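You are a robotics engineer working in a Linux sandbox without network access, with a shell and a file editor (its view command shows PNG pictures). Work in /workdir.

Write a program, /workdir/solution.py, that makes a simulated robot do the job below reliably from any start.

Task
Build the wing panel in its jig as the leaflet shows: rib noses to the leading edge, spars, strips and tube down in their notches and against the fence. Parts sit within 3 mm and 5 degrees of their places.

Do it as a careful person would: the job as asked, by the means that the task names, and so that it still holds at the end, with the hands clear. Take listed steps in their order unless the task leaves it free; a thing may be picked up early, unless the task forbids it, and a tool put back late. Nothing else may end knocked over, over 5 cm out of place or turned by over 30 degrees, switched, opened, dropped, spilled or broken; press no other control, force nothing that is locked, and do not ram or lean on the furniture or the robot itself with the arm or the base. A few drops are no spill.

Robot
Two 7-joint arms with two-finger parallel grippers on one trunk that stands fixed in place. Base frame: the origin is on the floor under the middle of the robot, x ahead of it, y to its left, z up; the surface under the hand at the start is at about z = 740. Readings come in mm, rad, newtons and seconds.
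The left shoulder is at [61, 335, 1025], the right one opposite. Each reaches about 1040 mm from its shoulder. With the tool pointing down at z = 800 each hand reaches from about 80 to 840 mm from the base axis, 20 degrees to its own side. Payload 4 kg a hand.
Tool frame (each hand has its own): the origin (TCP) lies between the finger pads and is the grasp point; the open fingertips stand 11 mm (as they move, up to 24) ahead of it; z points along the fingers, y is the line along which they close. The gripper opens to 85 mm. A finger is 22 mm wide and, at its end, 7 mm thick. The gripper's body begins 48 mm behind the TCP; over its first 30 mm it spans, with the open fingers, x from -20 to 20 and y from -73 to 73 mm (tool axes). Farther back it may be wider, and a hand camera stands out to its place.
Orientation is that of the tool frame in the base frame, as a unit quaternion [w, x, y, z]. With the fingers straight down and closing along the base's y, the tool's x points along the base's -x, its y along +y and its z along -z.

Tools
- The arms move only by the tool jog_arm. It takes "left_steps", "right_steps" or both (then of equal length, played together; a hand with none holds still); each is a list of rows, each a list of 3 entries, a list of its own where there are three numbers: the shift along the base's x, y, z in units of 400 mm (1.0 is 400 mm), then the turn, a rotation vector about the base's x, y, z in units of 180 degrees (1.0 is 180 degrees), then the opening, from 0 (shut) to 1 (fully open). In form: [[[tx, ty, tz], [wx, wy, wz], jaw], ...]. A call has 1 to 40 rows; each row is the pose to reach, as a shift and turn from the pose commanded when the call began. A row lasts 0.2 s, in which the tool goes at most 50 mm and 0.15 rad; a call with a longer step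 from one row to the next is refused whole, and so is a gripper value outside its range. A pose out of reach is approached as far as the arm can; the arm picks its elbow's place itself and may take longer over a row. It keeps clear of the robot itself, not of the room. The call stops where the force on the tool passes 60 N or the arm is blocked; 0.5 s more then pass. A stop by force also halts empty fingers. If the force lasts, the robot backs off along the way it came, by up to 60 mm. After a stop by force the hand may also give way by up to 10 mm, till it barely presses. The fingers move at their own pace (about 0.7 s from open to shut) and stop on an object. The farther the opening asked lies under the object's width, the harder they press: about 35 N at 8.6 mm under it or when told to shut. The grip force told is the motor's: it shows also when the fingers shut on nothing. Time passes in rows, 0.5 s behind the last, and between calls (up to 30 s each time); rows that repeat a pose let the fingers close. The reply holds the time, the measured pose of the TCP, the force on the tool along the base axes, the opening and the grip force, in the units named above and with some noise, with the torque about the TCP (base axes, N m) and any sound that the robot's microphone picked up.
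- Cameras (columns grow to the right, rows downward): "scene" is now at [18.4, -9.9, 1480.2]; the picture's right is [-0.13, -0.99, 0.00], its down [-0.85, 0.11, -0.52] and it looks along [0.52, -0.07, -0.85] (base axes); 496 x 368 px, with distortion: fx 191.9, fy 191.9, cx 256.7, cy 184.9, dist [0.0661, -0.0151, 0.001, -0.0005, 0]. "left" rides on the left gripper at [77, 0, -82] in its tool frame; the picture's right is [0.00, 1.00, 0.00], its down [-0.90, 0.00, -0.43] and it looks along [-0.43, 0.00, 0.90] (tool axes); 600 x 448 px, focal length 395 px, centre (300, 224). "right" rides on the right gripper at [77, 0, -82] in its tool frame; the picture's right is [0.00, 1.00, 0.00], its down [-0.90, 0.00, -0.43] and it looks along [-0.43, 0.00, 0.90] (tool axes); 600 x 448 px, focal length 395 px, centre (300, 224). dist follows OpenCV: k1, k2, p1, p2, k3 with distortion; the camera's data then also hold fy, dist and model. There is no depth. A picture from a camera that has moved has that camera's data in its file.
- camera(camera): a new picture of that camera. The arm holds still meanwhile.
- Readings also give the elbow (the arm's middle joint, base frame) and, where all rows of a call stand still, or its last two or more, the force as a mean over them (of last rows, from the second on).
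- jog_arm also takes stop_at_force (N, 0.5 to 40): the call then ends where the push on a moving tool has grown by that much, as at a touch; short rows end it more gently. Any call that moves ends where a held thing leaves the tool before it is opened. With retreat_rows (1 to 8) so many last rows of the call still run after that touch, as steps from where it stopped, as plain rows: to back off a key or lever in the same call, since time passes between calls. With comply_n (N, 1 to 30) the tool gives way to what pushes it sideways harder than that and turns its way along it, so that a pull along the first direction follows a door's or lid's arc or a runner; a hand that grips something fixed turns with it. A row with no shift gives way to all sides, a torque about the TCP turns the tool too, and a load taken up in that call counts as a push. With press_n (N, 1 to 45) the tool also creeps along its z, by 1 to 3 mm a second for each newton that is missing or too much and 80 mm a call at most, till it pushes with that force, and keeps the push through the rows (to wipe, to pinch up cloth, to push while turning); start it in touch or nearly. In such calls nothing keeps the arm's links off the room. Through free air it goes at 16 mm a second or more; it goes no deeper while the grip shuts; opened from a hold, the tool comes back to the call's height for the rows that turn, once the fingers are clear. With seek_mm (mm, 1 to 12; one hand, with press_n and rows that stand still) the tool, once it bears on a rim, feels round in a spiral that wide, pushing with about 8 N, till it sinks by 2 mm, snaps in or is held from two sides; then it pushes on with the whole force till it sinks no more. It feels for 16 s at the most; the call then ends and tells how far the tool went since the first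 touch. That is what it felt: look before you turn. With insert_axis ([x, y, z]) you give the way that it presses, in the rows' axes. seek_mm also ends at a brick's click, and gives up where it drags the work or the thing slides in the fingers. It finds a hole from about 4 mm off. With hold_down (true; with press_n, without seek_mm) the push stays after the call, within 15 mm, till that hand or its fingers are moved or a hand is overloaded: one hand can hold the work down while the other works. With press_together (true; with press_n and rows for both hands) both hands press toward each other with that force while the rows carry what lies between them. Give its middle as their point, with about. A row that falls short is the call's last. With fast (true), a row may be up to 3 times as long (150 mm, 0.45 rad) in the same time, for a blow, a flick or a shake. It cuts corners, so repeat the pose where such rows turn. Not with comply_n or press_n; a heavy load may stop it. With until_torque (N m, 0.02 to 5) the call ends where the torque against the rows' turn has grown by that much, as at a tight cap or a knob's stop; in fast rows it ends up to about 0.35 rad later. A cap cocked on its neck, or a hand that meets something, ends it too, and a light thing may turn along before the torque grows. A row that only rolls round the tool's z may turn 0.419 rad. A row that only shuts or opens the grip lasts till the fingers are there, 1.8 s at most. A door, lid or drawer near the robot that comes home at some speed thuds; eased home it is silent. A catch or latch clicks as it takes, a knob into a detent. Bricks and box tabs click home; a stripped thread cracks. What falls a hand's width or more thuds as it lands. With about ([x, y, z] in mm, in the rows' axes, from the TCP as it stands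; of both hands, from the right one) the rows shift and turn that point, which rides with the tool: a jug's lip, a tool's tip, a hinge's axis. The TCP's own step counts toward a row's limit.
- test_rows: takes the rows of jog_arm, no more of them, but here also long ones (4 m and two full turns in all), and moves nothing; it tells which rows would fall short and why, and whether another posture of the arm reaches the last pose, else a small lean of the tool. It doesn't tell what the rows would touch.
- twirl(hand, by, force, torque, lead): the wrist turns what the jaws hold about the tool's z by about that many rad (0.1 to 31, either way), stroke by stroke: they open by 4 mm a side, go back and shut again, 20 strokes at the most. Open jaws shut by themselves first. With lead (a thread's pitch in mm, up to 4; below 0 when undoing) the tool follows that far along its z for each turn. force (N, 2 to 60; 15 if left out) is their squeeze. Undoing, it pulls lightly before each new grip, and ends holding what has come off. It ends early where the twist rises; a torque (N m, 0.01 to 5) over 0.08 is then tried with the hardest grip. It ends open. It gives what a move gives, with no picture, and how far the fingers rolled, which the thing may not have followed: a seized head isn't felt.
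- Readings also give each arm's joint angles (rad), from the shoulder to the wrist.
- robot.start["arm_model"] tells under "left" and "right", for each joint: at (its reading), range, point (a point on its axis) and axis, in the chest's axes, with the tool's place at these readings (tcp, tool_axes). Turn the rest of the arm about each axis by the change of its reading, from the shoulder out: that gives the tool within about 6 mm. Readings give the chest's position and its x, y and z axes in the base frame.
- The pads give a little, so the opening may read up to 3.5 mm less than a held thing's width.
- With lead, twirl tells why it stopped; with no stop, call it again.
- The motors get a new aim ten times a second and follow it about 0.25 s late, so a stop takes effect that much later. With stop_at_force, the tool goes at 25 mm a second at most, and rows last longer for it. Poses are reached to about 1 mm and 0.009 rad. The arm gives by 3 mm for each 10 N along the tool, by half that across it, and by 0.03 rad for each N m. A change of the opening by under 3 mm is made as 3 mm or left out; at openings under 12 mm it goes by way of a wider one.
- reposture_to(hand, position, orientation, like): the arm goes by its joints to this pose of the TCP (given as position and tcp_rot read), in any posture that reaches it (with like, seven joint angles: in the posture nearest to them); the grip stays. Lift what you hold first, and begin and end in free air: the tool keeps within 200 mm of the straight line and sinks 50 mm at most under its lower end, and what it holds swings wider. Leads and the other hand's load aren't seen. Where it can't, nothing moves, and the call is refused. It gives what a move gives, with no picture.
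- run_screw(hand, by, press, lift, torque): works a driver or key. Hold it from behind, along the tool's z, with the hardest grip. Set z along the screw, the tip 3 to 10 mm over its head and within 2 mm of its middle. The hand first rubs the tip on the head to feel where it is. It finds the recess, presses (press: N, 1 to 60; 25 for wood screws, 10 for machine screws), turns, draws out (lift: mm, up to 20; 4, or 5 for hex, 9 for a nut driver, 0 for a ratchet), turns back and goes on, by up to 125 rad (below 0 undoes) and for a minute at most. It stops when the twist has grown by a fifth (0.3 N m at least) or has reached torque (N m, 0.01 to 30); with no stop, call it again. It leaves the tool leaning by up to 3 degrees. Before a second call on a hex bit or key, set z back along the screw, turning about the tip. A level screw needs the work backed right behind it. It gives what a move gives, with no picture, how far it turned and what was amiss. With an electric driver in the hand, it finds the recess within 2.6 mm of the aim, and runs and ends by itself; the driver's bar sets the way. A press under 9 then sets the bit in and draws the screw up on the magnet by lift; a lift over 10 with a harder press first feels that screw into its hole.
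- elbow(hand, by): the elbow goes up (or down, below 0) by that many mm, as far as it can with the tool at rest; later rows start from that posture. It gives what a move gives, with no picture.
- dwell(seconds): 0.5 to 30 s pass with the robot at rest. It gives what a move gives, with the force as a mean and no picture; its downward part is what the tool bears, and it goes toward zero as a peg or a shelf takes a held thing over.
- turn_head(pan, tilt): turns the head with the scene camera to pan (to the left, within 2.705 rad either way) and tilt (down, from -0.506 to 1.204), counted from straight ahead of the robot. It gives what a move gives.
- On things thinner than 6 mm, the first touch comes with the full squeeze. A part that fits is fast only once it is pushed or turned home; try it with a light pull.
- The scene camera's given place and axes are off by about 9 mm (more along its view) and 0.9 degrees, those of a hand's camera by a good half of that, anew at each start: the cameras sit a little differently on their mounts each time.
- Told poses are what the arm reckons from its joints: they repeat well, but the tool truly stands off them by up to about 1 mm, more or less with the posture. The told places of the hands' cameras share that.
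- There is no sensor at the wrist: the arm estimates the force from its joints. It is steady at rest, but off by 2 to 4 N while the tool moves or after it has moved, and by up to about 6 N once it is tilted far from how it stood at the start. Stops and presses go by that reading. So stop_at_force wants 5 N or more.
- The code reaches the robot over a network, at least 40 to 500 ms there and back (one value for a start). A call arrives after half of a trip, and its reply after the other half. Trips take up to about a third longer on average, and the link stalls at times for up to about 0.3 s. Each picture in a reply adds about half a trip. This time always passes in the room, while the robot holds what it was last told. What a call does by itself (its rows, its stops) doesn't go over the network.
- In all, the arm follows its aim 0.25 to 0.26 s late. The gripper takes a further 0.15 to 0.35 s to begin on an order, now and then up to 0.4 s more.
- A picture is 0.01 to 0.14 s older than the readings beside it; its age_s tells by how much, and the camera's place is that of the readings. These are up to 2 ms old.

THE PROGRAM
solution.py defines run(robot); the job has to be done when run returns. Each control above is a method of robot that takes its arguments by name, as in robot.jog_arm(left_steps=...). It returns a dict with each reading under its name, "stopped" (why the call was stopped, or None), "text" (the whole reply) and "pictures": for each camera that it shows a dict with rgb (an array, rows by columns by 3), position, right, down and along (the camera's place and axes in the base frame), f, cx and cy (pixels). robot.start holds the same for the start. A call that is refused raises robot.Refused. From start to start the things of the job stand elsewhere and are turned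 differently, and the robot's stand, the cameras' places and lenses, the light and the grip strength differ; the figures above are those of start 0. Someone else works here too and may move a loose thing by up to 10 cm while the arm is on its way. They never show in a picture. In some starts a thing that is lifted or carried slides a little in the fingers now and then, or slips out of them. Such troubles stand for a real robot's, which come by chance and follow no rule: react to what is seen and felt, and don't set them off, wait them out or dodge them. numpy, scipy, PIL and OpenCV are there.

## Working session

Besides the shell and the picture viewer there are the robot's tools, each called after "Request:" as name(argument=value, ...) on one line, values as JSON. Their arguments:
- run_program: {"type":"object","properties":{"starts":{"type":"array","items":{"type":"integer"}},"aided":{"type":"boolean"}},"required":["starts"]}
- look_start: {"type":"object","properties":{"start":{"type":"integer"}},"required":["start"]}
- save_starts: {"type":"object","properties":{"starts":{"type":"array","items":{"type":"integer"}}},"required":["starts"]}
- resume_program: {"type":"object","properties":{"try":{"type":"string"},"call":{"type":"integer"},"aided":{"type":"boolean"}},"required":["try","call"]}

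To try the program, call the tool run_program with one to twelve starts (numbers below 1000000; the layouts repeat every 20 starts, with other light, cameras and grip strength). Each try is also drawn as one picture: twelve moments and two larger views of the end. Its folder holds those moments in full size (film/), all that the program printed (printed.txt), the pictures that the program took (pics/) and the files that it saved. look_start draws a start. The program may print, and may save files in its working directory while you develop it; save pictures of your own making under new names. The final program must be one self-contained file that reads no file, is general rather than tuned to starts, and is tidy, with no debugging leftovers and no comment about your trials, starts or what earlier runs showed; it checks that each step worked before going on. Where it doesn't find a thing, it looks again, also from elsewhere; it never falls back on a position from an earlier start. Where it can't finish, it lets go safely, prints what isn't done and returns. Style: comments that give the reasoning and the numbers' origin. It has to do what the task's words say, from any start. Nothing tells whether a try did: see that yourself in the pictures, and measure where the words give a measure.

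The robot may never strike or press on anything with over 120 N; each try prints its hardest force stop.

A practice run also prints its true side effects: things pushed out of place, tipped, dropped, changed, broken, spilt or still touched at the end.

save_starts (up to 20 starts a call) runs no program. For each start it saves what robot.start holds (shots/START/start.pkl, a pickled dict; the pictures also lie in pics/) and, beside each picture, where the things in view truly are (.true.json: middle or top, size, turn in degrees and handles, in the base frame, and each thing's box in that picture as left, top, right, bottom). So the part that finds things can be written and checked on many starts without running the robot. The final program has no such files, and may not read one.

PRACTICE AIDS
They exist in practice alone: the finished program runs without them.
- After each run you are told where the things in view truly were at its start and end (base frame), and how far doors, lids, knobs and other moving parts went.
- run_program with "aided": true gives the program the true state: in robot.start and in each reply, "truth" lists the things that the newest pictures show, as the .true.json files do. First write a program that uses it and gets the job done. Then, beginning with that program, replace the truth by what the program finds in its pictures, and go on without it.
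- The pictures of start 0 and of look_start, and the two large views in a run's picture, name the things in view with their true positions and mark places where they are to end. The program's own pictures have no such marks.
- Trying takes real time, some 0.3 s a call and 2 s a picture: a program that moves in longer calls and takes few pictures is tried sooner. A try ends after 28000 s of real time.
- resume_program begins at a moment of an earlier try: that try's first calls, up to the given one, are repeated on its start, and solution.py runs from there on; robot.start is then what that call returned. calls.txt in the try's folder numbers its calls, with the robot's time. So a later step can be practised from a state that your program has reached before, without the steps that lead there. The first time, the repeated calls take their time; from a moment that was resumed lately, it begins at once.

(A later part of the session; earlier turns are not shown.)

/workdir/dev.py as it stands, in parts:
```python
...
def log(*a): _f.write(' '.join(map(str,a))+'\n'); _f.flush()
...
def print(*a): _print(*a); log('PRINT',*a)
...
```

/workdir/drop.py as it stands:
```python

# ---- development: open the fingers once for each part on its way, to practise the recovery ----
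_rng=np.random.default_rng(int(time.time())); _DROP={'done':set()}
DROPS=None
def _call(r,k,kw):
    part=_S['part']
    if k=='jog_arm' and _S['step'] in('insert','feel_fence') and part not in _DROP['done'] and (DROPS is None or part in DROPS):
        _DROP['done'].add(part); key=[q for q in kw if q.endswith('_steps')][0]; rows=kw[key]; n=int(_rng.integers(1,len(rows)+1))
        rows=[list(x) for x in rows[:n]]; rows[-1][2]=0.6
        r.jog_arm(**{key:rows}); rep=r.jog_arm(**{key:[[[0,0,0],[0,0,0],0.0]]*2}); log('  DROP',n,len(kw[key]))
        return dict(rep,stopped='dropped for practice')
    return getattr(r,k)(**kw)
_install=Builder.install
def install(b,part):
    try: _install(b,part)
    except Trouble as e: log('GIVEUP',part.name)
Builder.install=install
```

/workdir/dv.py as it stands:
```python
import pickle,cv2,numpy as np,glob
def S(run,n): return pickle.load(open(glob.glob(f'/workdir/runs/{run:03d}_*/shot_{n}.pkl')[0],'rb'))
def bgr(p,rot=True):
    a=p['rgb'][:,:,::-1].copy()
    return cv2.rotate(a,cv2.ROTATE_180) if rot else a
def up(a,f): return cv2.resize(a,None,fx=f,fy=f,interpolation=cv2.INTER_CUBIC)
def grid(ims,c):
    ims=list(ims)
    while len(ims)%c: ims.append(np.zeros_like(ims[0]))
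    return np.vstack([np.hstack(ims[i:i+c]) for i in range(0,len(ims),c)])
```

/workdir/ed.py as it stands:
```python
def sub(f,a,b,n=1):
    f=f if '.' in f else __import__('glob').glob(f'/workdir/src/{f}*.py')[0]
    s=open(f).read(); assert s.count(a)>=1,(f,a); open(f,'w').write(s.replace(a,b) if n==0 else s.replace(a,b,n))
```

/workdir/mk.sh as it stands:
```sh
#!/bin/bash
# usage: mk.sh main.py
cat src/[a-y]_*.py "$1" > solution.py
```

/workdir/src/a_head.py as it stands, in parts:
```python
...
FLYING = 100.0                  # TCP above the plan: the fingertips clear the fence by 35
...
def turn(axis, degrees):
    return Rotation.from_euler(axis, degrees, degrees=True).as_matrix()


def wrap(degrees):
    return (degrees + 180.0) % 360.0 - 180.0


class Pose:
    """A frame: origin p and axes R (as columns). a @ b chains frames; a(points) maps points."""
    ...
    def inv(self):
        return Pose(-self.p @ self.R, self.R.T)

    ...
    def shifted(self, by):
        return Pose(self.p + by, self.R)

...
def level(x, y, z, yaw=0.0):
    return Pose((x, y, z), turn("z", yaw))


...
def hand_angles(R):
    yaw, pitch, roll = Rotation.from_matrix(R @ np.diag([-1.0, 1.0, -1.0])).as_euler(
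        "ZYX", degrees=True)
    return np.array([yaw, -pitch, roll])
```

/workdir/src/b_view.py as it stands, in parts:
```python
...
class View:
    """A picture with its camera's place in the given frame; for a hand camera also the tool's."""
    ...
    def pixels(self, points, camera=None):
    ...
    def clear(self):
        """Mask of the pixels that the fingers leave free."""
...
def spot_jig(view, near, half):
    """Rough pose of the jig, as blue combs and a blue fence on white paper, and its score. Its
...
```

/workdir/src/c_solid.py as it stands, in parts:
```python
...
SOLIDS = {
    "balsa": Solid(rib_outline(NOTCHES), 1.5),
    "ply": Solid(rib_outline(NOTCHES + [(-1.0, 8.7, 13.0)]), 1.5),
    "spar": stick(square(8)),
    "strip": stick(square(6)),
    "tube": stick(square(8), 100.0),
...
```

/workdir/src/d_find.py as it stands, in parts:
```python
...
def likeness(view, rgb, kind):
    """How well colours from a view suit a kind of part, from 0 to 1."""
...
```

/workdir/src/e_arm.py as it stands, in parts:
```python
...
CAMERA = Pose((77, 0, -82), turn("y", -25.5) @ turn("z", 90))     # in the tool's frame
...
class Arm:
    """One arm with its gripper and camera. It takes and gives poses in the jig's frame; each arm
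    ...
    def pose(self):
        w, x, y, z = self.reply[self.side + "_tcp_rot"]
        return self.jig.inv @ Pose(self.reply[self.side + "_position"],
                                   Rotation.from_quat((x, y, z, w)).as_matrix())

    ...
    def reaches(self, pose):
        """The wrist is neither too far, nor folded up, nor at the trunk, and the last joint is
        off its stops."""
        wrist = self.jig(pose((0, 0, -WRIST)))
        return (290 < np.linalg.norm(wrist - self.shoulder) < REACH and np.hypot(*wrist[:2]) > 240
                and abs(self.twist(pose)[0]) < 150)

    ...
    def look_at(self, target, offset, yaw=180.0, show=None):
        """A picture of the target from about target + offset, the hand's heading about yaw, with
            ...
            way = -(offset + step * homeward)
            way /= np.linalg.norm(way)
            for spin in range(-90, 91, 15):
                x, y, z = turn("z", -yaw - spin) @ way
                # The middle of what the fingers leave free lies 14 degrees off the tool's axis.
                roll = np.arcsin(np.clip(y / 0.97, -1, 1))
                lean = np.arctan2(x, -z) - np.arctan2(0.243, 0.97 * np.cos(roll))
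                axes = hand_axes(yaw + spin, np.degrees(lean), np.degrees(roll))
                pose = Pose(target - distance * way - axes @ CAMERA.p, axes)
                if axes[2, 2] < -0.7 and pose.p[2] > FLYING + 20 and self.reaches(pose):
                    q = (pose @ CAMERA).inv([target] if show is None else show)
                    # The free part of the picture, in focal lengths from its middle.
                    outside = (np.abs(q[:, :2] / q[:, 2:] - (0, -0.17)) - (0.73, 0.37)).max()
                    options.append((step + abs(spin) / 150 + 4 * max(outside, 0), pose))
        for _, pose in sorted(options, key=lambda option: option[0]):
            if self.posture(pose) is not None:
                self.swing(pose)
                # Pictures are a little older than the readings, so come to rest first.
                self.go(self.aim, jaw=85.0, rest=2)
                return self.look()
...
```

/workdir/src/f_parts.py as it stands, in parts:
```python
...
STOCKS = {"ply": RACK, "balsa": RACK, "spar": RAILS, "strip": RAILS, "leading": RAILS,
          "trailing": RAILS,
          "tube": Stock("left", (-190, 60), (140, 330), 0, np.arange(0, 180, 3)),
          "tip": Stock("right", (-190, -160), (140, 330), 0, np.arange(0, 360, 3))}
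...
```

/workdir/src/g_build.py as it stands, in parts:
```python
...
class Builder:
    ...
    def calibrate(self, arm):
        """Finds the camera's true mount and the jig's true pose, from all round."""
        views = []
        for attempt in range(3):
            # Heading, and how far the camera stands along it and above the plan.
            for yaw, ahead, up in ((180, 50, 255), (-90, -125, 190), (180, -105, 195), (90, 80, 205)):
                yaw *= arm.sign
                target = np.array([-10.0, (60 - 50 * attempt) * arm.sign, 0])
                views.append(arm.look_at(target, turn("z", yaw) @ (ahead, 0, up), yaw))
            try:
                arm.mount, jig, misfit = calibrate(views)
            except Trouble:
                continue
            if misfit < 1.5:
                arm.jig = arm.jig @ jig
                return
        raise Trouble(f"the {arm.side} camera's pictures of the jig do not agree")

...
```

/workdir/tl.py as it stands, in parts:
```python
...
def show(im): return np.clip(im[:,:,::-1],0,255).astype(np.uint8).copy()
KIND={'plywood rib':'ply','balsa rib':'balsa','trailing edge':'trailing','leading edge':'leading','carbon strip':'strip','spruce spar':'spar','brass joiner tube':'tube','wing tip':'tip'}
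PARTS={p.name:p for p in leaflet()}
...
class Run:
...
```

```bash
cd /workdir && cat runs/019_start40/log.txt; cut -c1-200 runs/019_start40/calls.txt; python - <<'E'
from tl import *
r=Run('019_start40')
for c in r.calls:
    if c['call']=='reposture_to': s=c['kw']['hand']; print(s,np.round(c['kw']['position']),c['rep'][s+'_position'],np.degrees(c['kw']['like']).round(),np.degrees(c['rep'][s+'_joint angles']).round(),c['rep']['time'],c['rep']['stopped'])
E
```

```text
   TROUBLE 12 calibrate the left hand cannot get a view of that place
   TROUBLE 12 prepare the left hand cannot get a view of that place
PRINT Stopped: the left hand cannot get a view of that place. Not done: lower spar, rib 1, rib 2, rib 3, rib 4, rib 5, rib 6, rib 7, rib 8, rib 9, leading edge, trailing edge, joiner tube, wing tip, top spar, front strip, rear strip.
end 42.8
1 9.6 s reposture_to
2 19.1 s reposture_to
3 19.3 s camera
4 25.3 s reposture_to
5 26.6 s jog_arm
6 26.9 s camera
7 29.8 s reposture_to
8 31.1 s jog_arm
9 31.2 s camera
10 37.1 s reposture_to
11 38.4 s jog_arm
12 38.7 s camera
13 42.8 s reposture_to
left [ 430.  400. 1010.] [429.7, 399.9, 1010.3] [-63.  42. -92.  99.  42.  85. -34.] [-63.  39. -89.  98.  39.  83. -31.] 9.6 None
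right [ 430. -400. 1010.] [430.3, -399.9, 1010.3] [-63.  42. -92.  99.  42.  85. -34.] [-63.  39. -89.  99.  39.  83. -31.] 19.1 None
left [411.  44. 900.] [410.8, 44.0, 900.2] [   4.   50.  -81.  116.   80.   77. -117.] [   5.   47.  -77.  116.   78.   73. -116.] 25.3 None
left [496.  69. 890.] [496.0, 69.3, 890.2] [ -19.   55.  -73.   96.   46.   55. -152.] [ -19.   55.  -73.   96.   46.   55. -152.] 29.8 None
left [506.  44. 887.] [506.2, 44.0, 886.8] [  4.  62. -64.  65.  41.  89. -58.] [  5.  60. -61.  65.  38.  87. -57.] 37.1 None
left [ 430.  400. 1010.] [429.7, 400.2, 1009.6] [-63.  42. -92.  99.  42.  85. -34.] [-63.  39. -89.  99.  39.  82. -31.] 42.8 None
```

```bash
cd /workdir && cat > t41.py <<'E'
from tl import *
import json
class R: pass
rb=R(); rb.start=pickle.load(open('shots/0/start.pkl','rb'))
JIGS=[]
for k in range(20):
    s=pickle.load(open(f'shots/{k}/start.pkl','rb')); J,sc=spot_jig(View(s['pictures']['scene']),(550,0,752.3),(350,550)); JIGS.append(J)
pickle.dump([(J.p,J.R) for J in JIGS],open('jigs.pkl','wb'))
print([tuple(J.p[:2].round().astype(int).tolist()) for J in JIGS])
E
python t41.py; cat > t42.py <<'E'
from tl import *
class R: pass
rb=R(); rb.start=pickle.load(open('shots/0/start.pkl','rb'))
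b=Builder(rb); got=[]
Arm.swing=lambda a,p,*k: got.append(p); Arm.go=lambda *a,**k:None; Arm.look=lambda a:got[-1]
JIGS=[Pose(*j) for j in pickle.load(open('jigs.pkl','rb'))]
def test(name,f):
    out=[]
    for J in JIGS:
        for a in b.arms.values(): a.jig=J
        try: P,want,yaw=f(); out.append((np.linalg.norm((P@CAMERA).p-want),abs(wrap(hand_angles(P.R)[0]-yaw)),P.p[2]))
        except Trouble: pass
    out=np.array(out).reshape(-1,3); print(name,len(out),'off',np.percentile(out[:,0],[50,100]).round(),'spin',np.percentile(out[:,1],[50,100]).round(),'z',out[:,2].min().round()) if len(out) else print(name,'none')
def la(arm,t,o,yaw,show=None): return arm.look_at(np.array(t,float),np.array(o,float),yaw,show),np.add(t,o),yaw
if __name__=='__main__':
  for arm in b.arms.values():
    for yaw, ahead, up in ((180, 50, 255), (-90, -125, 205), (180, -105, 205), (90, 80, 225)):
        yaw*=arm.sign; test(f'cal {arm.side} {yaw} {ahead}',lambda:la(arm,[-10.0,60*arm.sign,0],turn("z", yaw) @ (ahead, 0, up),yaw))
  for name,arm in (('rib 1','left'),('rib 9','left'),('wing tip','left'),('rib 1','right'),('rib 9','right'),('wing tip','right'),('leading edge','right'),('trailing edge','right'),('joiner tube','right')):
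    part=PARTS[name]; arm=b.arms[arm]; pose=level(*part.place.p[:2],50)
    short, offset, yaw = (((-70, -40), (-160, -110, 270), 0) if part.stick else ((0, 100 * arm.sign), (-40, 100 * arm.sign, 230), 180))
    test(f'side {name} {arm.side}',lambda:la(arm,pose((*short,8)),offset,yaw,pose(part.solid.corners)))
  for k,st in STOCKS.items():
    if k in('ply','spar','tube','tip'): test('locate '+k,lambda:la(b.arms[st.side],st.middle,[-90,0,480],180))
E
python t42.py
```

```text
[(514, 0), (502, -44), (618, 84), (554, -96), (454, 32), (506, 96), (650, -100), (650, 48), (494, 0), (602, -92), (658, -60), (610, -16), (510, 32), (614, 56), (490, -112), (682, 8), (650, 0), (574, 56), (658, 64), (662, -72)]
cal left 180 50 20 off [0. 0.] spin [0. 0.] z 148.0
cal left -90 -125 20 off [ 0. 16.] spin [ 0. 15.] z 148.0
cal left 180 -105 20 off [ 0. 37.] spin [0. 0.] z 142.0
cal left 90 80 20 off [0. 0.] spin [60. 60.] z 122.0
cal right -180 50 20 off [ 0. 21.] spin [0. 0.] z 148.0
cal right 90 -125 20 off [ 0. 16.] spin [ 0. 15.] z 148.0
cal right -180 -105 20 off [ 0. 37.] spin [0. 0.] z 142.0
cal right -90 80 20 off [0. 0.] spin [60. 60.] z 122.0
side rib 1 left 20 off [0. 0.] spin [ 0. 15.] z 187.0
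side rib 9 left 20 off [0. 0.] spin [0. 0.] z 187.0
side wing tip left 20 off [0. 0.] spin [0. 0.] z 187.0
side rib 1 right 20 off [0. 0.] spin [0. 0.] z 187.0
side rib 9 right 20 off [ 0. 36.] spin [0. 0.] z 179.0
side wing tip right 20 off [ 0. 19.] spin [0. 0.] z 184.0
side leading edge right 20 off [0. 0.] spin [0. 0.] z 275.0
side trailing edge right 20 off [0. 0.] spin [0. 0.] z 275.0
side joiner tube right 20 off [0. 0.] spin [0. 0.] z 275.0
locate ply 20 off [0. 0.] spin [0. 0.] z 376.0
locate spar 20 off [0. 0.] spin [0. 0.] z 373.0
locate tube 20 off [ 78. 190.] spin [0. 0.] z 351.0
locate tip 20 off [ 39. 117.] spin [0. 0.] z 361.0
```

```bash
cd /workdir && python - <<'E'
from ed import sub
sub('g_','((180, 50, 255), (-90, -125, 190), (180, -105, 195), (90, 80, 205))','((180, 50, 255), (-90, -125, 190), (180, -105, 195), (90, 80, 235))')
sub('e_','''                pose = Pose(target - distance * way - axes @ CAMERA.p, axes)
                if axes[2, 2] < -0.7 and pose.p[2] > FLYING + 20 and self.reaches(pose):
''','''                pose = Pose(target - distance * way - axes @ CAMERA.p, axes)
                pose = pose.shifted(way * max(0.0, FLYING + 25 - pose.p[2]) / way[2])
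                if axes[2, 2] < -0.7 and self.reaches(pose):
''')
sub('t42.py','(-90, -125, 205), (180, -105, 205), (90, 80, 225)','(-90, -125, 190), (180, -105, 195), (90, 80, 235)')
E
python t42.py | head -4; ./mk.sh devdrop.py
```

```text
cal left 180 50 20 off [0. 0.] spin [0. 0.] z 148.0
cal left -90 -125 20 off [ 0. 15.] spin [ 0. 15.] z 136.0
cal left 180 -105 20 off [ 0. 54.] spin [0. 0.] z 132.0
cal left 90 80 20 off [1. 1.] spin [0. 0.] z 125.0
```

Request:
run_program(starts=[40], aided=true)

```text
start 40: the program ran to its end; ended at 9649 s after 3517 calls; force stops 0; side effects: none; picture: runs/020_start40/film.png
truly, at the start (base frame, mm): plywood rib middle [519.0, -417.0, 769.0], turned -99.0 degrees; plywood rib middle [540.0, -281.0, 769.0], turned -99.0 degrees; plywood rib middle [529.0, -349.0, 769.0], turned -99.0 degrees; balsa rib middle [543.0, -258.0, 769.0], turned -99.0 degrees; balsa rib middle [536.0, -304.0, 769.0], turned -99.0 degrees; balsa rib middle [533.0, -326.0, 769.0], turned -99.0 degrees; balsa rib middle [526.0, -372.0, 769.0], turned -99.0 degrees; balsa rib middle [523.0, -394.0, 769.0], turned -99.0 degrees; balsa rib middle [516.0, -440.0, 769.0], turned -99.0 degrees; trailing edge middle [565.0, 375.0, 756.0], turned 0.0 degrees; leading edge middle [566.0, 333.0, 759.0], turned 0.0 degrees; carbon strip middle [566.0, 301.0, 755.0], turned 0.0 degrees; spruce spar middle [566.0, 272.0, 756.0], turned 0.0 degrees; carbon strip middle [566.0, 243.0, 755.0], turned 0.0 degrees; spruce spar middle [566.0, 214.0, 756.0], turned 0.0 degrees; brass joiner tube middle [318.0, 36.0, 744.0], turned 83.0 degrees
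truly, at the end (base frame, mm): plywood rib middle [520.0, -381.0, 776.0], turned -97.0 degrees; plywood rib middle [507.0, 115.0, 775.0], turned -90.0 degrees; plywood rib middle [507.0, 155.0, 775.0], turned -90.0 degrees; balsa rib middle [535.0, -171.0, 765.0], turned -94.0 degrees; balsa rib middle [518.0, -220.0, 753.0], turned -93.0 degrees; balsa rib middle [519.0, -273.0, 765.0], turned -90.0 degrees; balsa rib middle [506.0, -125.0, 775.0], turned -90.0 degrees; balsa rib middle [525.0, -383.0, 770.0], turned -97.0 degrees; balsa rib middle [540.0, -22.0, 772.0], turned -180.0 degrees; trailing edge middle [566.0, 387.0, 752.0], turned 0.0 degrees; leading edge middle [630.0, -7.0, 747.0], turned 93.0 degrees; carbon strip middle [561.0, -4.0, 782.0], turned 90.0 degrees; spruce spar middle [533.0, -4.0, 766.0], turned -90.0 degrees; carbon strip middle [468.0, -5.0, 778.0], turned -90.0 degrees; spruce spar middle [533.0, -5.0, 785.0], turned 90.0 degrees; brass joiner tube middle [417.0, 109.0, 765.0], turned 90.0 degrees
 mm, not 3.0
rib 6: it slipped out of the fingers
rib 6: it does not go into its place
rib 6: the fingers shut to 0.0 mm, not 3.0
rib 6: the fingers shut to 0.0 mm, not 3.0
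rib 6: the fingers shut to 0.0 mm, not 3.0
rib 6: the fingers shut to 0.0 mm, not 3.0
rib 6: it no longer lies where it was
rib 6: it no longer lies where it was
rib 7: it slipped out of the fingers
rib 7: the fingers cannot get at it
rib 7: the fingers shut to 0.0 mm, not 3.0
rib 7: the fingers shut to 0.0 mm, not 3.0
rib 7: the fingers shut to 0.0 mm, not 3.0
rib 7: it no longer lies where it was
rib 7: the fingers cannot get at it
rib 7: the fingers shut to 0.0 mm, not 3.0
rib 8: it slipped out of the fingers
rib 9: it slipped out of the fingers
rib 9: it does not go into its place
rib 9: it does not go into its place
rib 9: it does not go into its place
rib 9: it does not go into its place
rib 9: it does not go into its place
rib 9: it does not go into its place
rib 9: it does not go into its place
leading edge: it slipped out of the fingers
leading edge: the fingers shut to 0.0 mm, not 14.0
leading edge: it no longer lies where it was
leading edge: the fingers shut to 7.1 mm, not 14.0
leading edge: it does not go into its place
leading edge: the left arm did not get there: it fell short
leading edge: the left arm did not get there: it fell short
trailing edge: the left arm did not get there: it fell short
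trailing edge: the left arm did not get there: it fell short
trailing edge: the left arm did not get there: it fell short
trailing edge: the left arm did not get there: it fell short
trailing edge: the fingers shut to 0.0 mm, not 25.0
trailing edge: the fingers shut to 0.0 mm, not 25.0
trailing edge: the fingers met something on the way down
trailing edge: the fingers shut to 0.0 mm, not 25.0
joiner tube: it slipped out of the fingers
joiner tube: the fingers cannot get at it
joiner tube: the fingers cannot get at it
joiner tube: the fingers cannot get at it
joiner tube: the fingers cannot get at it
joiner tube: the fingers cannot get at it
joiner tube: the fingers cannot get at it
joiner tube: the fingers cannot get at it
wing tip: it slipped out of the fingers
wing tip: the right arm did not get there: it fell short
wing tip: the fingers shut to 0.0 mm, not 27.4
wing tip: the fingers shut to 28.9 mm, not 27.4
wing tip: the fingers shut to 0.0 mm, not 12.0
top spar: it slipped out of the fingers
front strip: it slipped out of the fingers
rear strip: it slipped out of the fingers
```

```bash
cd /workdir; grep -vE "^   (fit|jig|spot|examine|fence)" runs/020_start40/log.txt | cut -c1-190 | head -90; ls -la runs/020_start40/data.pkl
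```

```text
cal [-0.32  5.34 -0.32 -0.15 -0.25  0.38] [ 0.79 12.16 -0.46] 0.12 0.49
cal [-1.57  1.4   1.61 -0.34  0.42 -0.5 ] [ 0.22 10.86  0.26] 0.01 0.45
93s call 31 lower spar
   grip left side 0 [-180.   -0.    0.] [ 0. 20. 10.]
   clasp 43 8.2 [-0.3 -0.  -0.1] [0.1, 0.8, 0.6]
  DROP 5 17
    STOP 46 feel_fence dropped for practice
   TROUBLE 46 feel_fence it slipped out of the fingers
   TROUBLE 46 insert it slipped out of the fingers
PRINT lower spar: it slipped out of the fingers
   strays 11 16 [(0.71, [-75, 279, 5, -90, 2, -176]), (0.61, [61, 219, 7, 90, 8, 180]), (0.33, [142, 220, 33, -104, 81, 165])]
   strays 15 14 [(0.71, [-74, 279, 5, -90, 2, -177]), (0.57, [60, 214, 3, -92, 81, 177]), (0.42, [68, 220, -12, -89, 80, 1])]
   HUNT 73 ([-75, 279, 6, -90, 2, -176], 'T[ 1.1  0.7 -0.3] y179 t4')
   grip left side 0 [-180.   -4.   -2.] [ 0. 20. 10.]
   clasp 79 8.2 [-0.1 -0.3  0.2] [-0.9, -0.2, 0.5]
    STOP 85 feel_fence the force on the tool changed by as much
   lower 95 -0.31 [-0.4   0.51  4.81  0.37 -0.08 -0.09] [-0.1, 0.8, 2.0] 8.2 T[-0.3 -1.5 -0.2] y-0 t1
257s call 102 rib 1
   grip right side 0 [171.  -0.   0.] [13.  0. 26.]
   clasp 114 3.1 [-0.4 -0.2 -0. ] [0.1, -1.2, -0.4]
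  DROP 15 17
    STOP 117 insert dropped for practice
   TROUBLE 117 insert it slipped out of the fingers
PRINT rib 1: it slipped out of the fingers
   strays 26 18 [(0.51, [4, 103, 19, -1, -1, 1]), (0.3, [-3, 120, 0, 0, 1, -13]), (0.29, [-5, 160, 0, 180, 1, 6])]
   strays 30 24 [(0.53, [4, 102, 18, -1, 0, 0]), (0.31, [1, 120, -2, 0, 0, 43]), (0.3, [0, 79, -2, 0, 0, -55])]
   HUNT 143 ([4, 102, 18, -1, 0, 0], 'T[-0.6 -0.1 -0.2] y0 t0')
   grip right side 0 [179.   0.   0.] [13.  0. 26.]
   clasp 149 2.7 [-0.3  0.2  0.3] [-0.8, -1.7, 0.0]
   lower 165 -0.43 [ 0.32 -0.41 15.37 -0.   -0.07 -0.11] [-0.7, -1.5, -0.5] 2.7 T[-0.7 -0.5 -0.4] y0 t0
435s call 172 rib 2
   grip right side 0 [171.  -0.   0.] [13.  0. 23.]
   clasp 184 2.7 [-0.6 -0.2 -0.5] [-0.8, -0.9, 0.1]
  DROP 2 14
    STOP 187 insert dropped for practice
   TROUBLE 187 insert it slipped out of the fingers
PRINT rib 2: it slipped out of the fingers
   strays 41 23 [(0.46, [31, -228, -12, -9, 0, 29]), (0.3, [12, -413, 2, -9, 1, -1]), (0.26, [213, -42, 16, 83, -14, 155])]
   strays 45 26 [(0.48, [31, -227, -12, -9, 0, 29]), (0.28, [199, -182, -14, 94, -1, -37]), (0.25, [-73, -421, 29, -178, 2, 119])]
   HUNT 214 ([31, -228, -12, -9, 0, 30], 'T[-0.3  0.1 -0.6] y-0 t30')
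   grip right side 0 [171.   0. -25.] [13.  0. 23.]
    STOP 219 clasp the force on the tool changed by as much
   TROUBLE 219 clasp the fingers met something on the way down
   TROUBLE 219 pick the fingers met something on the way down
PRINT rib 2: the fingers met something on the way down
   strays 50 21 [(0.47, [31, -227, -12, -8, 0, 20]), (0.28, [14, -411, 3, -8, 0, -6]), (0.26, [189, -107, 20, 179, -26, -94])]
   strays 54 22 [(0.49, [31, -227, -12, -9, 0, 21]), (0.26, [25, -223, 31, -7, -20, 151]), (0.26, [-66, -414, 35, -180, 1, 153])]
   HUNT 246 ([31, -227, -12, -9, 0, 21], 'T[-0.8  0.3 -0.2] y-0 t22')
   grip right side 0 [171.   0. -21.] [38. -0. 23.]
    STOP 255 clasp the force on the tool changed by as much
   TROUBLE 255 clasp the fingers met something on the way down
   TROUBLE 255 pick the fingers met something on the way down
PRINT rib 2: the fingers met something on the way down
   strays 59 16 [(0.38, [30, -227, -12, -8, 0, 1]), (0.29, [14, -407, 3, -8, 0, 0]), (0.26, [248, -109, 21, 26, 16, 147])]
   strays 63 19 [(0.42, [31, -227, -13, -8, 0, -1]), (0.32, [31, -226, 9, -8, -8, -3]), (0.28, [177, -196, 17, 109, -20, 139])]
   HUNT 282 ([31, -227, -13, -8, 0, 0], 'T[-0.3  0.2  0.6] y0 t0')
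   grip right side 0 [172.   0.   0.] [13.  0. 23.]
   clasp 288 2.7 [-0.5 -0.3 -0.1] [-1.2, -1.1, 0.2]
    STOP 299 lower the force on the tool changed by as much
   lower 299 0.03 [ 0.32  0.16  0.03 -0.   -0.13 -0.01] [0.8, -1.8, 0.7] 2.7 T[-0.5 -0.1 -0.2] y-0 t1
816s call 306 rib 3
   grip right side 0 [172.  -0.   0.] [13.  0. 23.]
   clasp 321 2.7 [ 0.1 -0.1  0.2] [-1.1, -1.9, -0.7]
  DROP 1 17
    STOP 324 insert dropped for practice
   TROUBLE 324 insert it slipped out of the fingers
PRINT rib 3: it slipped out of the fingers
   strays 75 21 [(0.38, [14, -376, 12, -8, 0, -1]), (0.3, [30, -377, 46, 171, -15, -177]), (0.26, [4, -205, 41, 75, -22, -164])]
   strays 79 27 [(0.39, [10, -376, 11, -8, 0, -1]), (0.29, [11, -373, 50, 172, 5, -173]), (0.26, [-19, -267, 90, 147, -41, -115])]
   HUNT 350 None
   grip right side 0 [172.  -0.   0.] [13.  0. 23.]
    STOP 361 clasp the force on the tool changed by as much
   TROUBLE 361 clasp the fingers met something on the way down
   TROUBLE 361 pick the fingers met something on the way down
PRINT rib 3: the fingers met something on the way down
   strays 86 23 [(0.36, [12, -377, 12, -8, 1, 25]), (0.26, [-4, -198, 13, 80, -5, -171]), (0.25, [-3, -198, 17, 80, -7, 22])]
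   strays 90 23 [(0.4, [13, -377, 11, -8, 1, 24]), (0.25, [71, -293, 32, 6, -6, 77]), (0.25, [-19, -213, 32, 82, -7, -116])]
   HUNT 387 None
   strays 103 10 [(0.34, [14, -377, 11, -8, 0, 24]), (0.25, [-10, -187, -4, 86, 8, -55]), (0.25, [-18, -168, -8, 84, 0, -62])]
   HUNT 426 None
   strays 107 10 [(0.33, [14, -377, 13, -8, 0, 26]), (0.25, [156, -111, 33, 154, 6, -146]), (0.25, [159, -109, 21, 150, 14, -64])]
   HUNT 438 None
   strays 111 9 [(0.28, [206, -52, 25, 85, -16, 132]), (0.25, [238, -391, 35, -9, 0, 149]), (0.23, [193, -298, 97, -4, -20, 150])]
   HUNT 450 None
   strays 115 13 [(0.31, [37, 115, 8, -172, -11, 144]), (0.3, [-35, 113, 9, -178, -2, 144]), (0.29, [1, 126, 2, -6, -8, -111])]
   HUNT 462 None
   TROUBLE 462 find it is not to be found
PRINT rib 3: it is not to be found
   strays 119 18 [(0.36, [13, -377, 11, -8, 1, 25]), (0.26, [-1, -249, 40, 158, 6, -77]), (0.25, [-20, -245, 45, 158, 0, -76])]
   strays 123 21 [(0.42, [13, -377, 12, -8, 1, 24]), (0.25, [76, -294, 26, 5, -2, 68]), (0.25, [68, -296, 49, 4, -15, 122])]
-rw-r--r-- 1 agent agent 381833623 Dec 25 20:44 runs/020_start40/data.pkl
```

```bash
cd /workdir
grep -vE "^   (fit|jig|spot|examine|fence|strays|TROUBLE|.*STOP)" runs/020_start40/log.txt | sed 's/PRINT //; s/^ *//' | cut -c1-110 | awk '/rib 4$/{p=1} p' | awk '/ rib 9$/{exit} 1' | grep -v "HUNT.*None" | head -120
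```

```text
1768s call 635 rib 4
grip right side 0 [173.  -0.   0.] [13.  0. 23.]
clasp 648 2.7 [ 0.5  0.1 -0.1] [-1.7, -1.1, 0.5]
DROP 2 10
rib 4: it slipped out of the fingers
HUNT 679 ([-260, -251, -15, -91, 1, -32], 'T[ 25.8 228.1 168.4] y84 t13')
grip right side 0 [89.  1. 25.] [13.  0. 23.]
grip right side 0 [89.  1. 25.] [13.  0. 23.]
rib 4: it no longer lies where it was
HUNT 714 ([-121, -9, 5, 90, 0, 139], 'T[-155.5  119.6   71.6] y-94 t54')
grip left side 180 [ 90.   0. -25.] [0. 0. 4.]
grip left side 180 [ 90.   0. -25.] [0. 0. 4.]
rib 4: it no longer lies where it was
HUNT 754 ([-258, -49, -16, 90, 0, 106], 'T[-115.9  109.6  250. ] y-94 t54')
rib 4: the fingers cannot get at it
HUNT 779 ([-115, 86, -1, 90, 0, -16], 'T[-250.8 -140.7  -32.7] y-94 t54')
grip right side 0 [-90.  -0.  16.] [13.  0. 23.]
rib 4: the fingers shut to 0.0 mm, not 3.0
HUNT 814 ([-114, 19, -5, -90, 0, 35], 'T[183.9 128.2 -73.9] y86 t54')
grip right side 0 [-90.   0.  25.] [13.  0. 23.]
rib 4: the fingers shut to 0.0 mm, not 3.0
HUNT 849 ([-114, 5, -1, -90, 0, 39], 'T[170.2 121.5 -85.6] y86 t54')
grip right side 0 [-90.  -0.  25.] [38. -0. 23.]
rib 4: the fingers shut to 0.0 mm, not 3.0
HUNT 884 ([-258, -4, -16, 90, 0, 103], 'T[-161.2   98.1  254.5] y-94 t54')
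rib 4: the fingers cannot get at it
GIVEUP rib 4
2393s call 884 rib 5
grip right side 0 [173.   0.  12.] [13.  0. 23.]
clasp 897 2.7 [ 0.1  0.1 -0.1] [-0.5, -1.1, 0.9]
DROP 13 14
rib 5: it slipped out of the fingers
HUNT 926 ([-258, -14, -15, 90, 0, 97], 'T[ -5.9  65.6 254. ] y136 t90')
rib 5: the fingers cannot get at it
HUNT 952 ([-114, 13, -1, -90, 0, 36], 'T[ 32.8 117.5 -73.5] y-44 t90')
grip right side 0 [-90.  -0.  25.] [13.  0. 23.]
rib 5: the fingers shut to 0.0 mm, not 3.0
HUNT 987 ([-114, 11, -1, -90, 0, 39], 'T[ 30.6 114.3 -79.3] y-44 t90')
grip right side 0 [-90.   0.  25.] [38. -0. 23.]
rib 5: the fingers shut to 0.0 mm, not 3.0
HUNT 1022 ([-258, 12, -16, 90, 0, 101], 'T[-32.2  87.2 248.1] y136 t90')
rib 5: the fingers cannot get at it
HUNT 1047 ([-229, 14, -13, -90, 0, 59], 'T[  33.4  155.1 -205.5] y-44 t90')
rib 5: the fingers cannot get at it
HUNT 1071 ([-258, 9, -15, -90, 0, -96], 'T[ 28.7 -60.2 255.1] y-44 t90')
rib 5: the fingers cannot get at it
HUNT 1097 ([-114, 31, -1, -90, 0, 36], 'T[ 51.5 117.8 -72.6] y-44 t90')
grip right side 0 [-90.  -0.  25.] [13.  0. 23.]
rib 5: the fingers shut to 0.0 mm, not 3.0
GIVEUP rib 5
3108s call 1105 rib 6
grip right side 0 [173.  -0.  12.] [13.  0. 23.]
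clasp 1118 2.7 [ 0.   0.1 -0.2] [-1.1, -2.5, 1.6]
DROP 4 11
rib 6: it slipped out of the fingers
HUNT 1148 ([11, -234, 6, -6, -4, 10], 'T[ 0.   0.5 -0.4] y1 t11')
grip right side 0 [174.  -4. -10.] [13.  0. 23.]
clasp 1154 2.7 [-0.1  0.   0.2] [0.0, 0.1, 1.7]
lower 1165 11.77 [ 0.02  0.61 11.77 -0.   -0.02  0.03] [-1.8, -0.5, 0.8] 3.1 T[-0.3  0.5 -0.7] y-0 t0
lower 1174 11.84 [ 0.77  0.55 11.84  0.   -0.07 -0.04] [-1.3, -0.9, 0.5] 3.1 T[-1.1  0.6 -0.8] y0 t0
lower 1183 11.04 [ 0.87  0.25 11.04  0.   -0.03 -0.08] [-0.2, -1.4, 1.7] 3.1 T[-1.3 -0.1 -0.3] y0 t0
rib 6: it does not go into its place
HUNT 1218 ([-257, -358, -15, -90, 0, -24], 'T[ 18.  239.7 125.3] y83 t13')
grip right side 0 [90.  0. 24.] [13.  0. 23.]
rib 6: the fingers shut to 0.0 mm, not 3.0
HUNT 1251 ([-257, -351, -17, -90, -2, -11], 'T[ 28.2 263.4  72.9] y83 t13')
grip right side 0 [88. 12. 12.] [38. -0. 25.]
rib 6: the fingers shut to 0.0 mm, not 3.0
HUNT 1284 ([-257, -343, -18, -90, 2, -11], 'T[ 30.6 263.1  76.3] y83 t13')
grip right side 0 [86. 18. 12.] [13.  0. 26.]
grip right side 0 [84. 25. 13.] [-12.   0.  27.]
rib 6: the fingers shut to 0.0 mm, not 3.0
HUNT 1323 ([-257, -347, -17, -90, -1, -11], 'T[ 31.3 263.6  72.6] y83 t13')
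grip right side 0 [86. 19. 12.] [13.  0. 26.]
rib 6: the fingers shut to 0.0 mm, not 3.0
HUNT 1357 ([-257, -583, -14, -90, 0, -29], 'T[-206.5  225.1  147.9] y83 t13')
grip right side 0 [90. -0. 25.] [13.  0. 23.]
grip right side 0 [90. -0. 25.] [13.  0. 23.]
rib 6: it no longer lies where it was
HUNT 1392 ([-256, -569, -14, -90, 0, -33], 'T[-191.7  215.3  160.4] y83 t13')
grip right side 0 [90.  0. 25.] [13.  0. 23.]
grip right side 0 [90.  0. 25.] [13.  0. 23.]
rib 6: it no longer lies where it was
GIVEUP rib 6
3876s call 1400 rib 7
grip right side 0 [173.  -0. -12.] [13.  0. 23.]
clasp 1413 2.7 [-0.3  0.4  0. ] [0.4, -0.5, 1.0]
DROP 1 6
rib 7: it slipped out of the fingers
HUNT 1443 ([-258, -235, -15, 90, 0, 99], 'T[ 29.2  59.8 243.7] y-91 t12')
rib 7: the fingers cannot get at it
HUNT 1469 ([-114, 11, -2, -90, 0, 35], 'T[ 30.9 118.5 -71.5] y55 t90')
grip right side 0 [-90.  -0.  25.] [13.  0. 23.]
rib 7: the fingers shut to 0.0 mm, not 3.0
HUNT 1504 ([-114, 12, -1, -90, 0, 36], 'T[ 31.9 117.5 -73.2] y55 t90')
grip right side 0 [-90.  -0.  25.] [38. -0. 23.]
rib 7: the fingers shut to 0.0 mm, not 3.0
HUNT 1539 ([-114, -9, -3, -90, 0, 35], 'T[ 10.8 119.1 -69.6] y55 t90')
grip right side 0 [-90.   0.  25.] [38. -0. 23.]
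rib 7: the fingers shut to 0.0 mm, not 3.0
HUNT 1576 ([-120, 46, 4, 90, 0, 140], 'T[-65.7 113.8  62.3] y-125 t90')
grip left side 180 [ 90.  -0. -25.] [0. 0. 4.]
grip left side 180 [ 90.   0. -25.] [0. 0. 4.]
rib 7: it no longer lies where it was
HUNT 1617 ([-257, -42, -16, 90, 0, 73], 'T[ 22.  -47.  257.3] y-125 t90')
rib 7: the fingers cannot get at it
HUNT 1642 ([-117, 43, -4, 90, 0, 14], 'T[ -62.8 -122.6   41.6] y-125 t90')
grip right side 0 [-90.  -0. -14.] [13.  0. 23.]
rib 7: the fingers shut to 0.0 mm, not 3.0
GIVEUP rib 7
4635s call 1650 rib 8
grip right side 0 [173.  -0.  12.] [13.  0. 23.]
clasp 1663 2.7 [-0.6  0.3 -0.5] [-0.4, -0.3, 0.8]
DROP 1 7
rib 8: it slipped out of the fingers
HUNT 1693 ([6, -210, -13, -1, 0, -11], 'T[0.2 0.2 0.5] y-0 t12')
grip right side 0 [179.  -0.  11.] [13.  0. 23.]
clasp 1699 3.1 [-0.5 -0.4  0.4] [0.5, -0.9, 0.4]
lower 1712 0.15 [-0.13  0.45  0.15 -0.34  0.07  0.13] [-0.6, 0.1, 0.5] 2.7 T[ 0.1  0.5 -0.1] y-0 t1
```

```bash
cd /workdir && cat > t43.py <<'E'
# shrink run 020 into a hunt data set
from tl import *
import os
d=pickle.load(open('runs/020_start40/data.pkl','rb')); os.makedirs('hs',exist_ok=True)
H=d['hunts']; print(len(H),len(d['views']))
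last=None;k=0
for i,h in enumerate(H):
    V=[d['views'][n] for n in h['views']]; J=Pose(*V[0]['jig'])
    T={}
    for v in V:
        for t in v['truth'] or []:
            if KIND.get(t['name'])==h['kind']: T[tuple(np.round(t['centre']))]=(J.inv(t['centre']),wrap(t['yaw']+90-J.yaw),t['tilt'])
    h['truth']=list(T.values()); h['V']=V
    pickle.dump(h,open(f'hs/020_{i:03d}.pkl','wb'))
    if h['part']!=last: k=0; print('\n',h['part'],end=': ')
    last=h['part']; print(i,end=' ')
E
python t43.py; cat > hl.py <<'E'
from tl import *
def hload(n):
    h=pickle.load(open(f'hs/{n}.pkl' if isinstance(n,str) else f'hs/020_{n:03d}.pkl','rb')); h['views']=[]
    for r in h['V']:
        p=dict(r['pic']); p['rgb']=cv2.imdecode(p['rgb'],1); h['views'].append(View(p,Pose(*r['jig']),Pose(*r['tool']),r['width'],r['mount'],r['gains']))
    return h
def sp(P): return np.round([*P.p,*Rotation.from_matrix(P.R).as_euler('ZYX',degrees=True)]).astype(int).tolist()
E
```

```text
157 867

 lower spar: 0 1 
 rib 1: 2 3 
 rib 2: 4 5 6 7 8 9 
 rib 3: 10 11 12 13 14 15 16 17 18 19 20 21 22 23 24 25 26 
 rib 4: 27 28 29 30 31 32 33 34 35 36 37 38 39 40 
 rib 5: 41 42 43 44 45 46 47 48 49 50 51 52 53 54 
 rib 6: 55 56 57 58 59 60 61 62 63 64 65 66 67 68 
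 rib 7: 69 70 71 72 73 74 75 76 77 78 79 80 81 82 
 rib 8: 83 84 
 rib 9: 85 86 87 88 89 90 91 92 93 94 95 96 97 98 
 leading edge: 99 100 101 102 103 104 105 106 107 108 
 trailing edge: 109 110 111 112 113 114 115 116 
 joiner tube: 117 118 119 120 121 122 123 124 125 126 127 128 129 130 
 wing tip: 131 132 133 134 135 136 137 138 139 140 141 142 143 144 
 top spar: 145 146 147 148 149 150 
 front strip: 151 152 
 rear strip: 153 154 155 156 
```

```bash
cd /workdir && python - <<'E'
from hl import *
ims=[]
for n,k in ((4,0),(10,0),(27,0),(41,0),(55,1),(69,0)):
    h=hload(n); ims.append(cv2.putText(show(h['views'][k].rgb),f"{n} {h['part']}",(5,20),0,0.6,(0,0,255),2))
cv2.imwrite('v/a.png',grid(ims,3))
E
```

```text
(no output)
```

View /workdir/v/a.png

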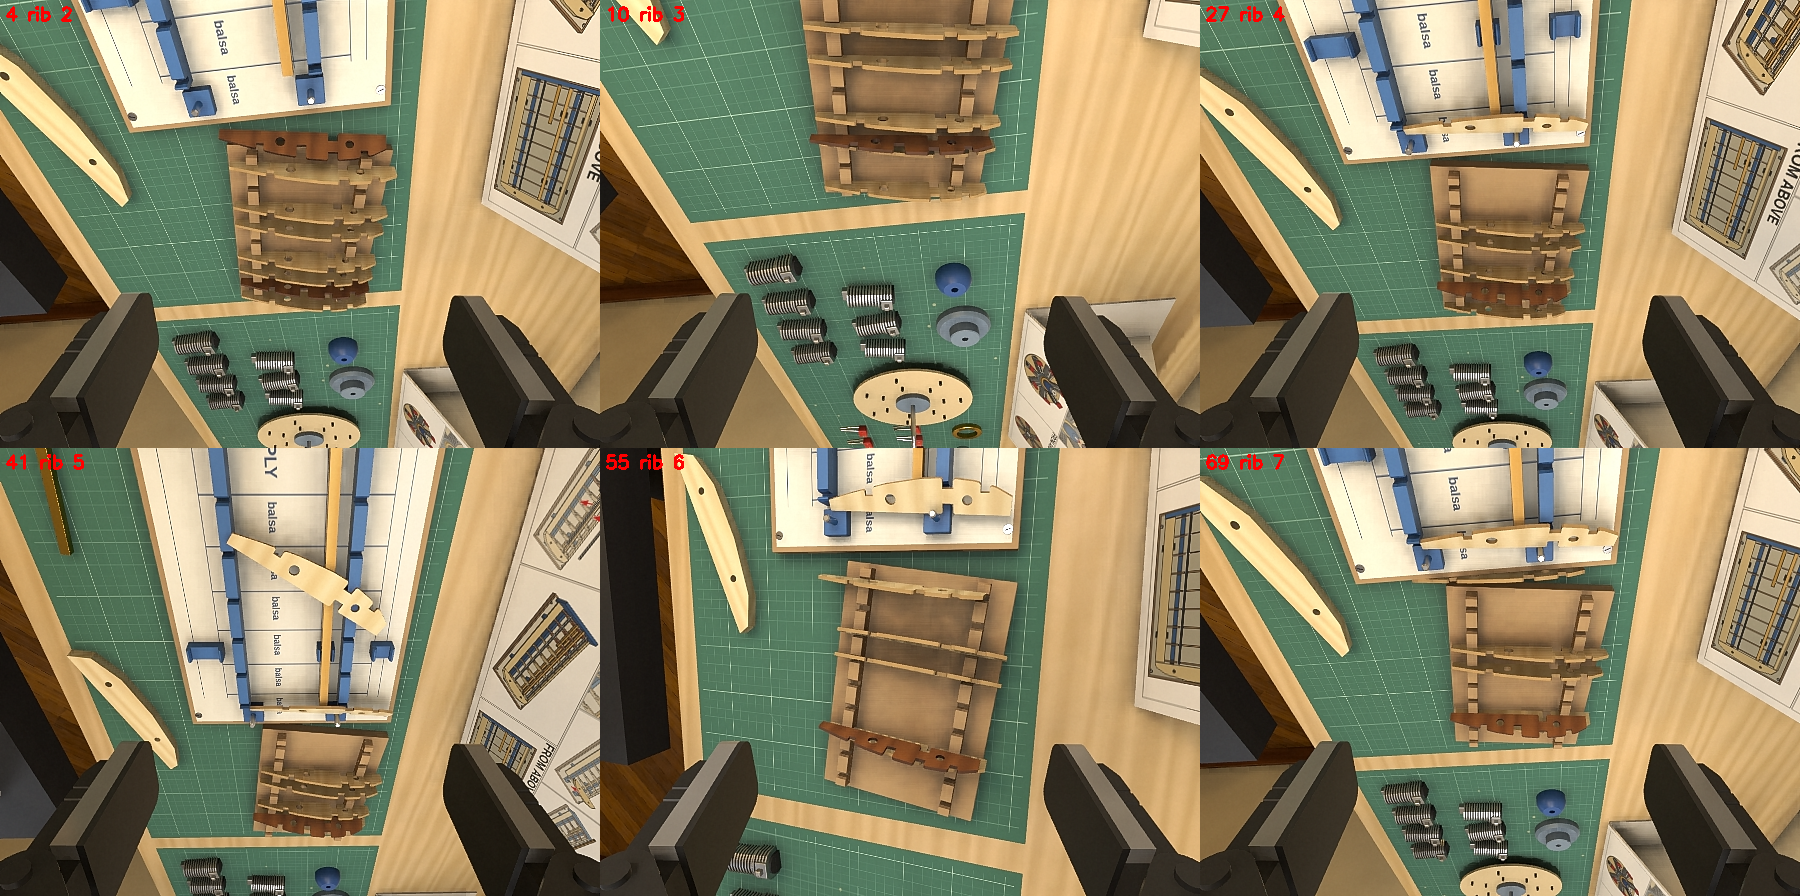

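```bash
cd /workdir && cat > t44.py <<'E'
from hl import *
seen=set(); C={}
for n in range(157):
    h=pickle.load(open(f'hs/020_{n:03d}.pkl','rb')); S=SOLIDS[h['kind']]
    for s,p,R in h['found']:
        P=Pose(p,R); c=P(S.spine.p)
        m=[t for t in h['truth'] if np.linalg.norm(t[0]-c)<2.5]
        key=(h['kind'],*np.round(c/8).astype(int).tolist())
        if m and key not in seen and s>0.3:
            seen.add(key); H=hload(n); o=[]
            for v in H['views']:
                mask=np.zeros(v.rgb.shape[:2],np.uint8); k=len(S.outline)
                for a in (S.corners[:k],S.corners[k:]) if S.long==0 else [S.corners[[i,(i+1)%k,(i+1)%k+k,i+k]] for i in range(k)]: cv2.fillPoly(mask,[np.rint(v.pixels(P(a))).astype(np.int32)],1)
                mask=cv2.erode(mask,np.ones((3,3),np.uint8))&v.clear(); col=v.rgb[mask>0]
                if len(col)<30: continue
                t=np.log(col*v.gains+0.03); q=np.median(np.c_[t[:,0]-t[:,1],t[:,2]-t[:,1],t[:,1]],0); o.append((*q,likeness(v,col,h['kind']).mean()))
            o=np.array(o)
            if len(o): print(n,h['kind'],round(s,2),sp(P)[2:],'t',m[0][2],' | '.join(' '.join(f'{x:.2f}' for x in r) for r in o[[o[:,2].argmin(),o[:,2].argmax()]]))
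E
python t44.py
```

```text
0 spar 0.71 [5, -90, 2, -176] t 4 0.18 -0.46 -0.20 0.54 | 0.18 -0.46 -0.13 0.63
0 spar 0.61 [7, 90, 8, 180] t 0 0.17 -0.42 -0.17 0.79 | 0.17 -0.43 -0.09 0.87
2 ply 0.51 [19, -1, -1, 1] t 0 0.36 -0.30 -1.24 0.65 | 0.26 -0.13 -1.04 0.63
3 ply 0.53 [18, -1, 0, 0] t 0 0.36 -0.30 -1.30 0.65 | 0.28 -0.13 -1.03 0.70
4 ply 0.46 [-12, -9, 0, 29] t 30 0.40 -0.39 -1.11 0.31 | 0.34 -0.26 -1.05 0.61
8 ply 0.38 [-12, -8, 0, 1] t 0 0.35 -0.33 -1.50 0.54 | 0.24 -0.13 -1.13 0.54
10 ply 0.38 [12, -8, 0, -1] t 0 0.38 -0.32 -1.60 0.30 | 0.26 -0.17 -1.05 0.79
11 ply 0.39 [11, -8, 0, -1] t 0 0.37 -0.30 -1.57 0.29 | 0.28 -0.16 -1.12 0.87
12 ply 0.36 [12, -8, 1, 25] t 26 0.43 -0.40 -1.15 0.24 | 0.42 -0.37 -1.09 0.35
13 ply 0.4 [11, -8, 1, 24] t 26 0.43 -0.41 -1.17 0.24 | 0.43 -0.38 -1.10 0.30
27 balsa 0.42 [4, -7, 0, -14] t 13 0.14 -0.23 -0.83 0.40 | 0.18 -0.28 -0.40 0.58
55 balsa 0.46 [6, -6, -4, 9] t 11 0.17 -0.29 -0.78 0.51 | 0.14 -0.28 -0.34 0.70
55 balsa 0.45 [4, -7, 0, -14] t 13 0.18 -0.36 -1.04 0.34 | 0.17 -0.29 -0.48 0.45
69 balsa 0.43 [-14, 0, 0, -8] t 12 0.18 -0.26 -0.84 0.35 | 0.15 -0.24 -0.66 0.51
83 balsa 0.43 [5, -7, 0, 12] t 13 0.17 -0.28 -0.45 0.51 | 0.14 -0.28 -0.39 0.63
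85 balsa 0.5 [-14, -2, -1, 18] t 20 0.13 -0.25 -0.55 0.52 | 0.14 -0.24 -0.52 0.55
87 balsa 0.5 [-12, -3, 0, 18] t 20 0.13 -0.25 -0.56 0.51 | 0.13 -0.25 -0.55 0.53
99 leading 0.67 [13, 91, -2, -180] t 0 0.09 -0.23 -0.08 0.66 | 0.09 -0.18 -0.00 0.86
105 leading 0.66 [12, 91, 6, 180] t 0 0.08 -0.18 -0.20 0.51 | 0.07 -0.18 -0.04 0.89
109 trailing 0.4 [0, 95, 89, 5] t 90 0.06 -0.22 -0.78 0.09 | 0.08 -0.19 -0.37 0.37
117 tube 0.62 [13, -112, 78, -112] t 10 0.22 -0.89 -0.34 0.70 | 0.00 -0.03 0.16 0.79
121 tube 0.58 [12, -98, 79, 82] t 10 0.27 -0.91 -0.82 0.42 | 0.11 -0.62 0.02 0.85
145 spar 0.67 [2, -88, 86, -179] t 0 0.17 -0.44 -0.28 0.51 | 0.18 -0.44 -0.16 0.79
147 spar 0.65 [35, 162, 85, -18] t 2 0.21 -0.45 -0.24 0.60 | 0.17 -0.42 -0.13 0.86
151 strip 0.58 [2, -79, -84, -10] t 0 0.00 0.01 -1.13 0.74 | -0.02 0.06 -1.00 0.77
151 strip 0.57 [8, -89, -4, 179] t 0 -0.02 0.06 -1.14 0.60 | -0.02 0.06 -0.93 0.74
152 strip 0.56 [1, 91, -83, 0] t 0 -0.04 0.05 -1.37 0.50 | -0.02 0.08 -0.91 0.80
153 strip 0.55 [22, -148, -1, -173] t 169 0.00 0.03 -1.46 0.54 | 0.01 0.02 -0.80 0.58
155 strip 0.65 [28, 0, 0, -180] t 180 0.04 0.01 -1.39 0.56 | -0.01 0.09 -0.88 0.96
```

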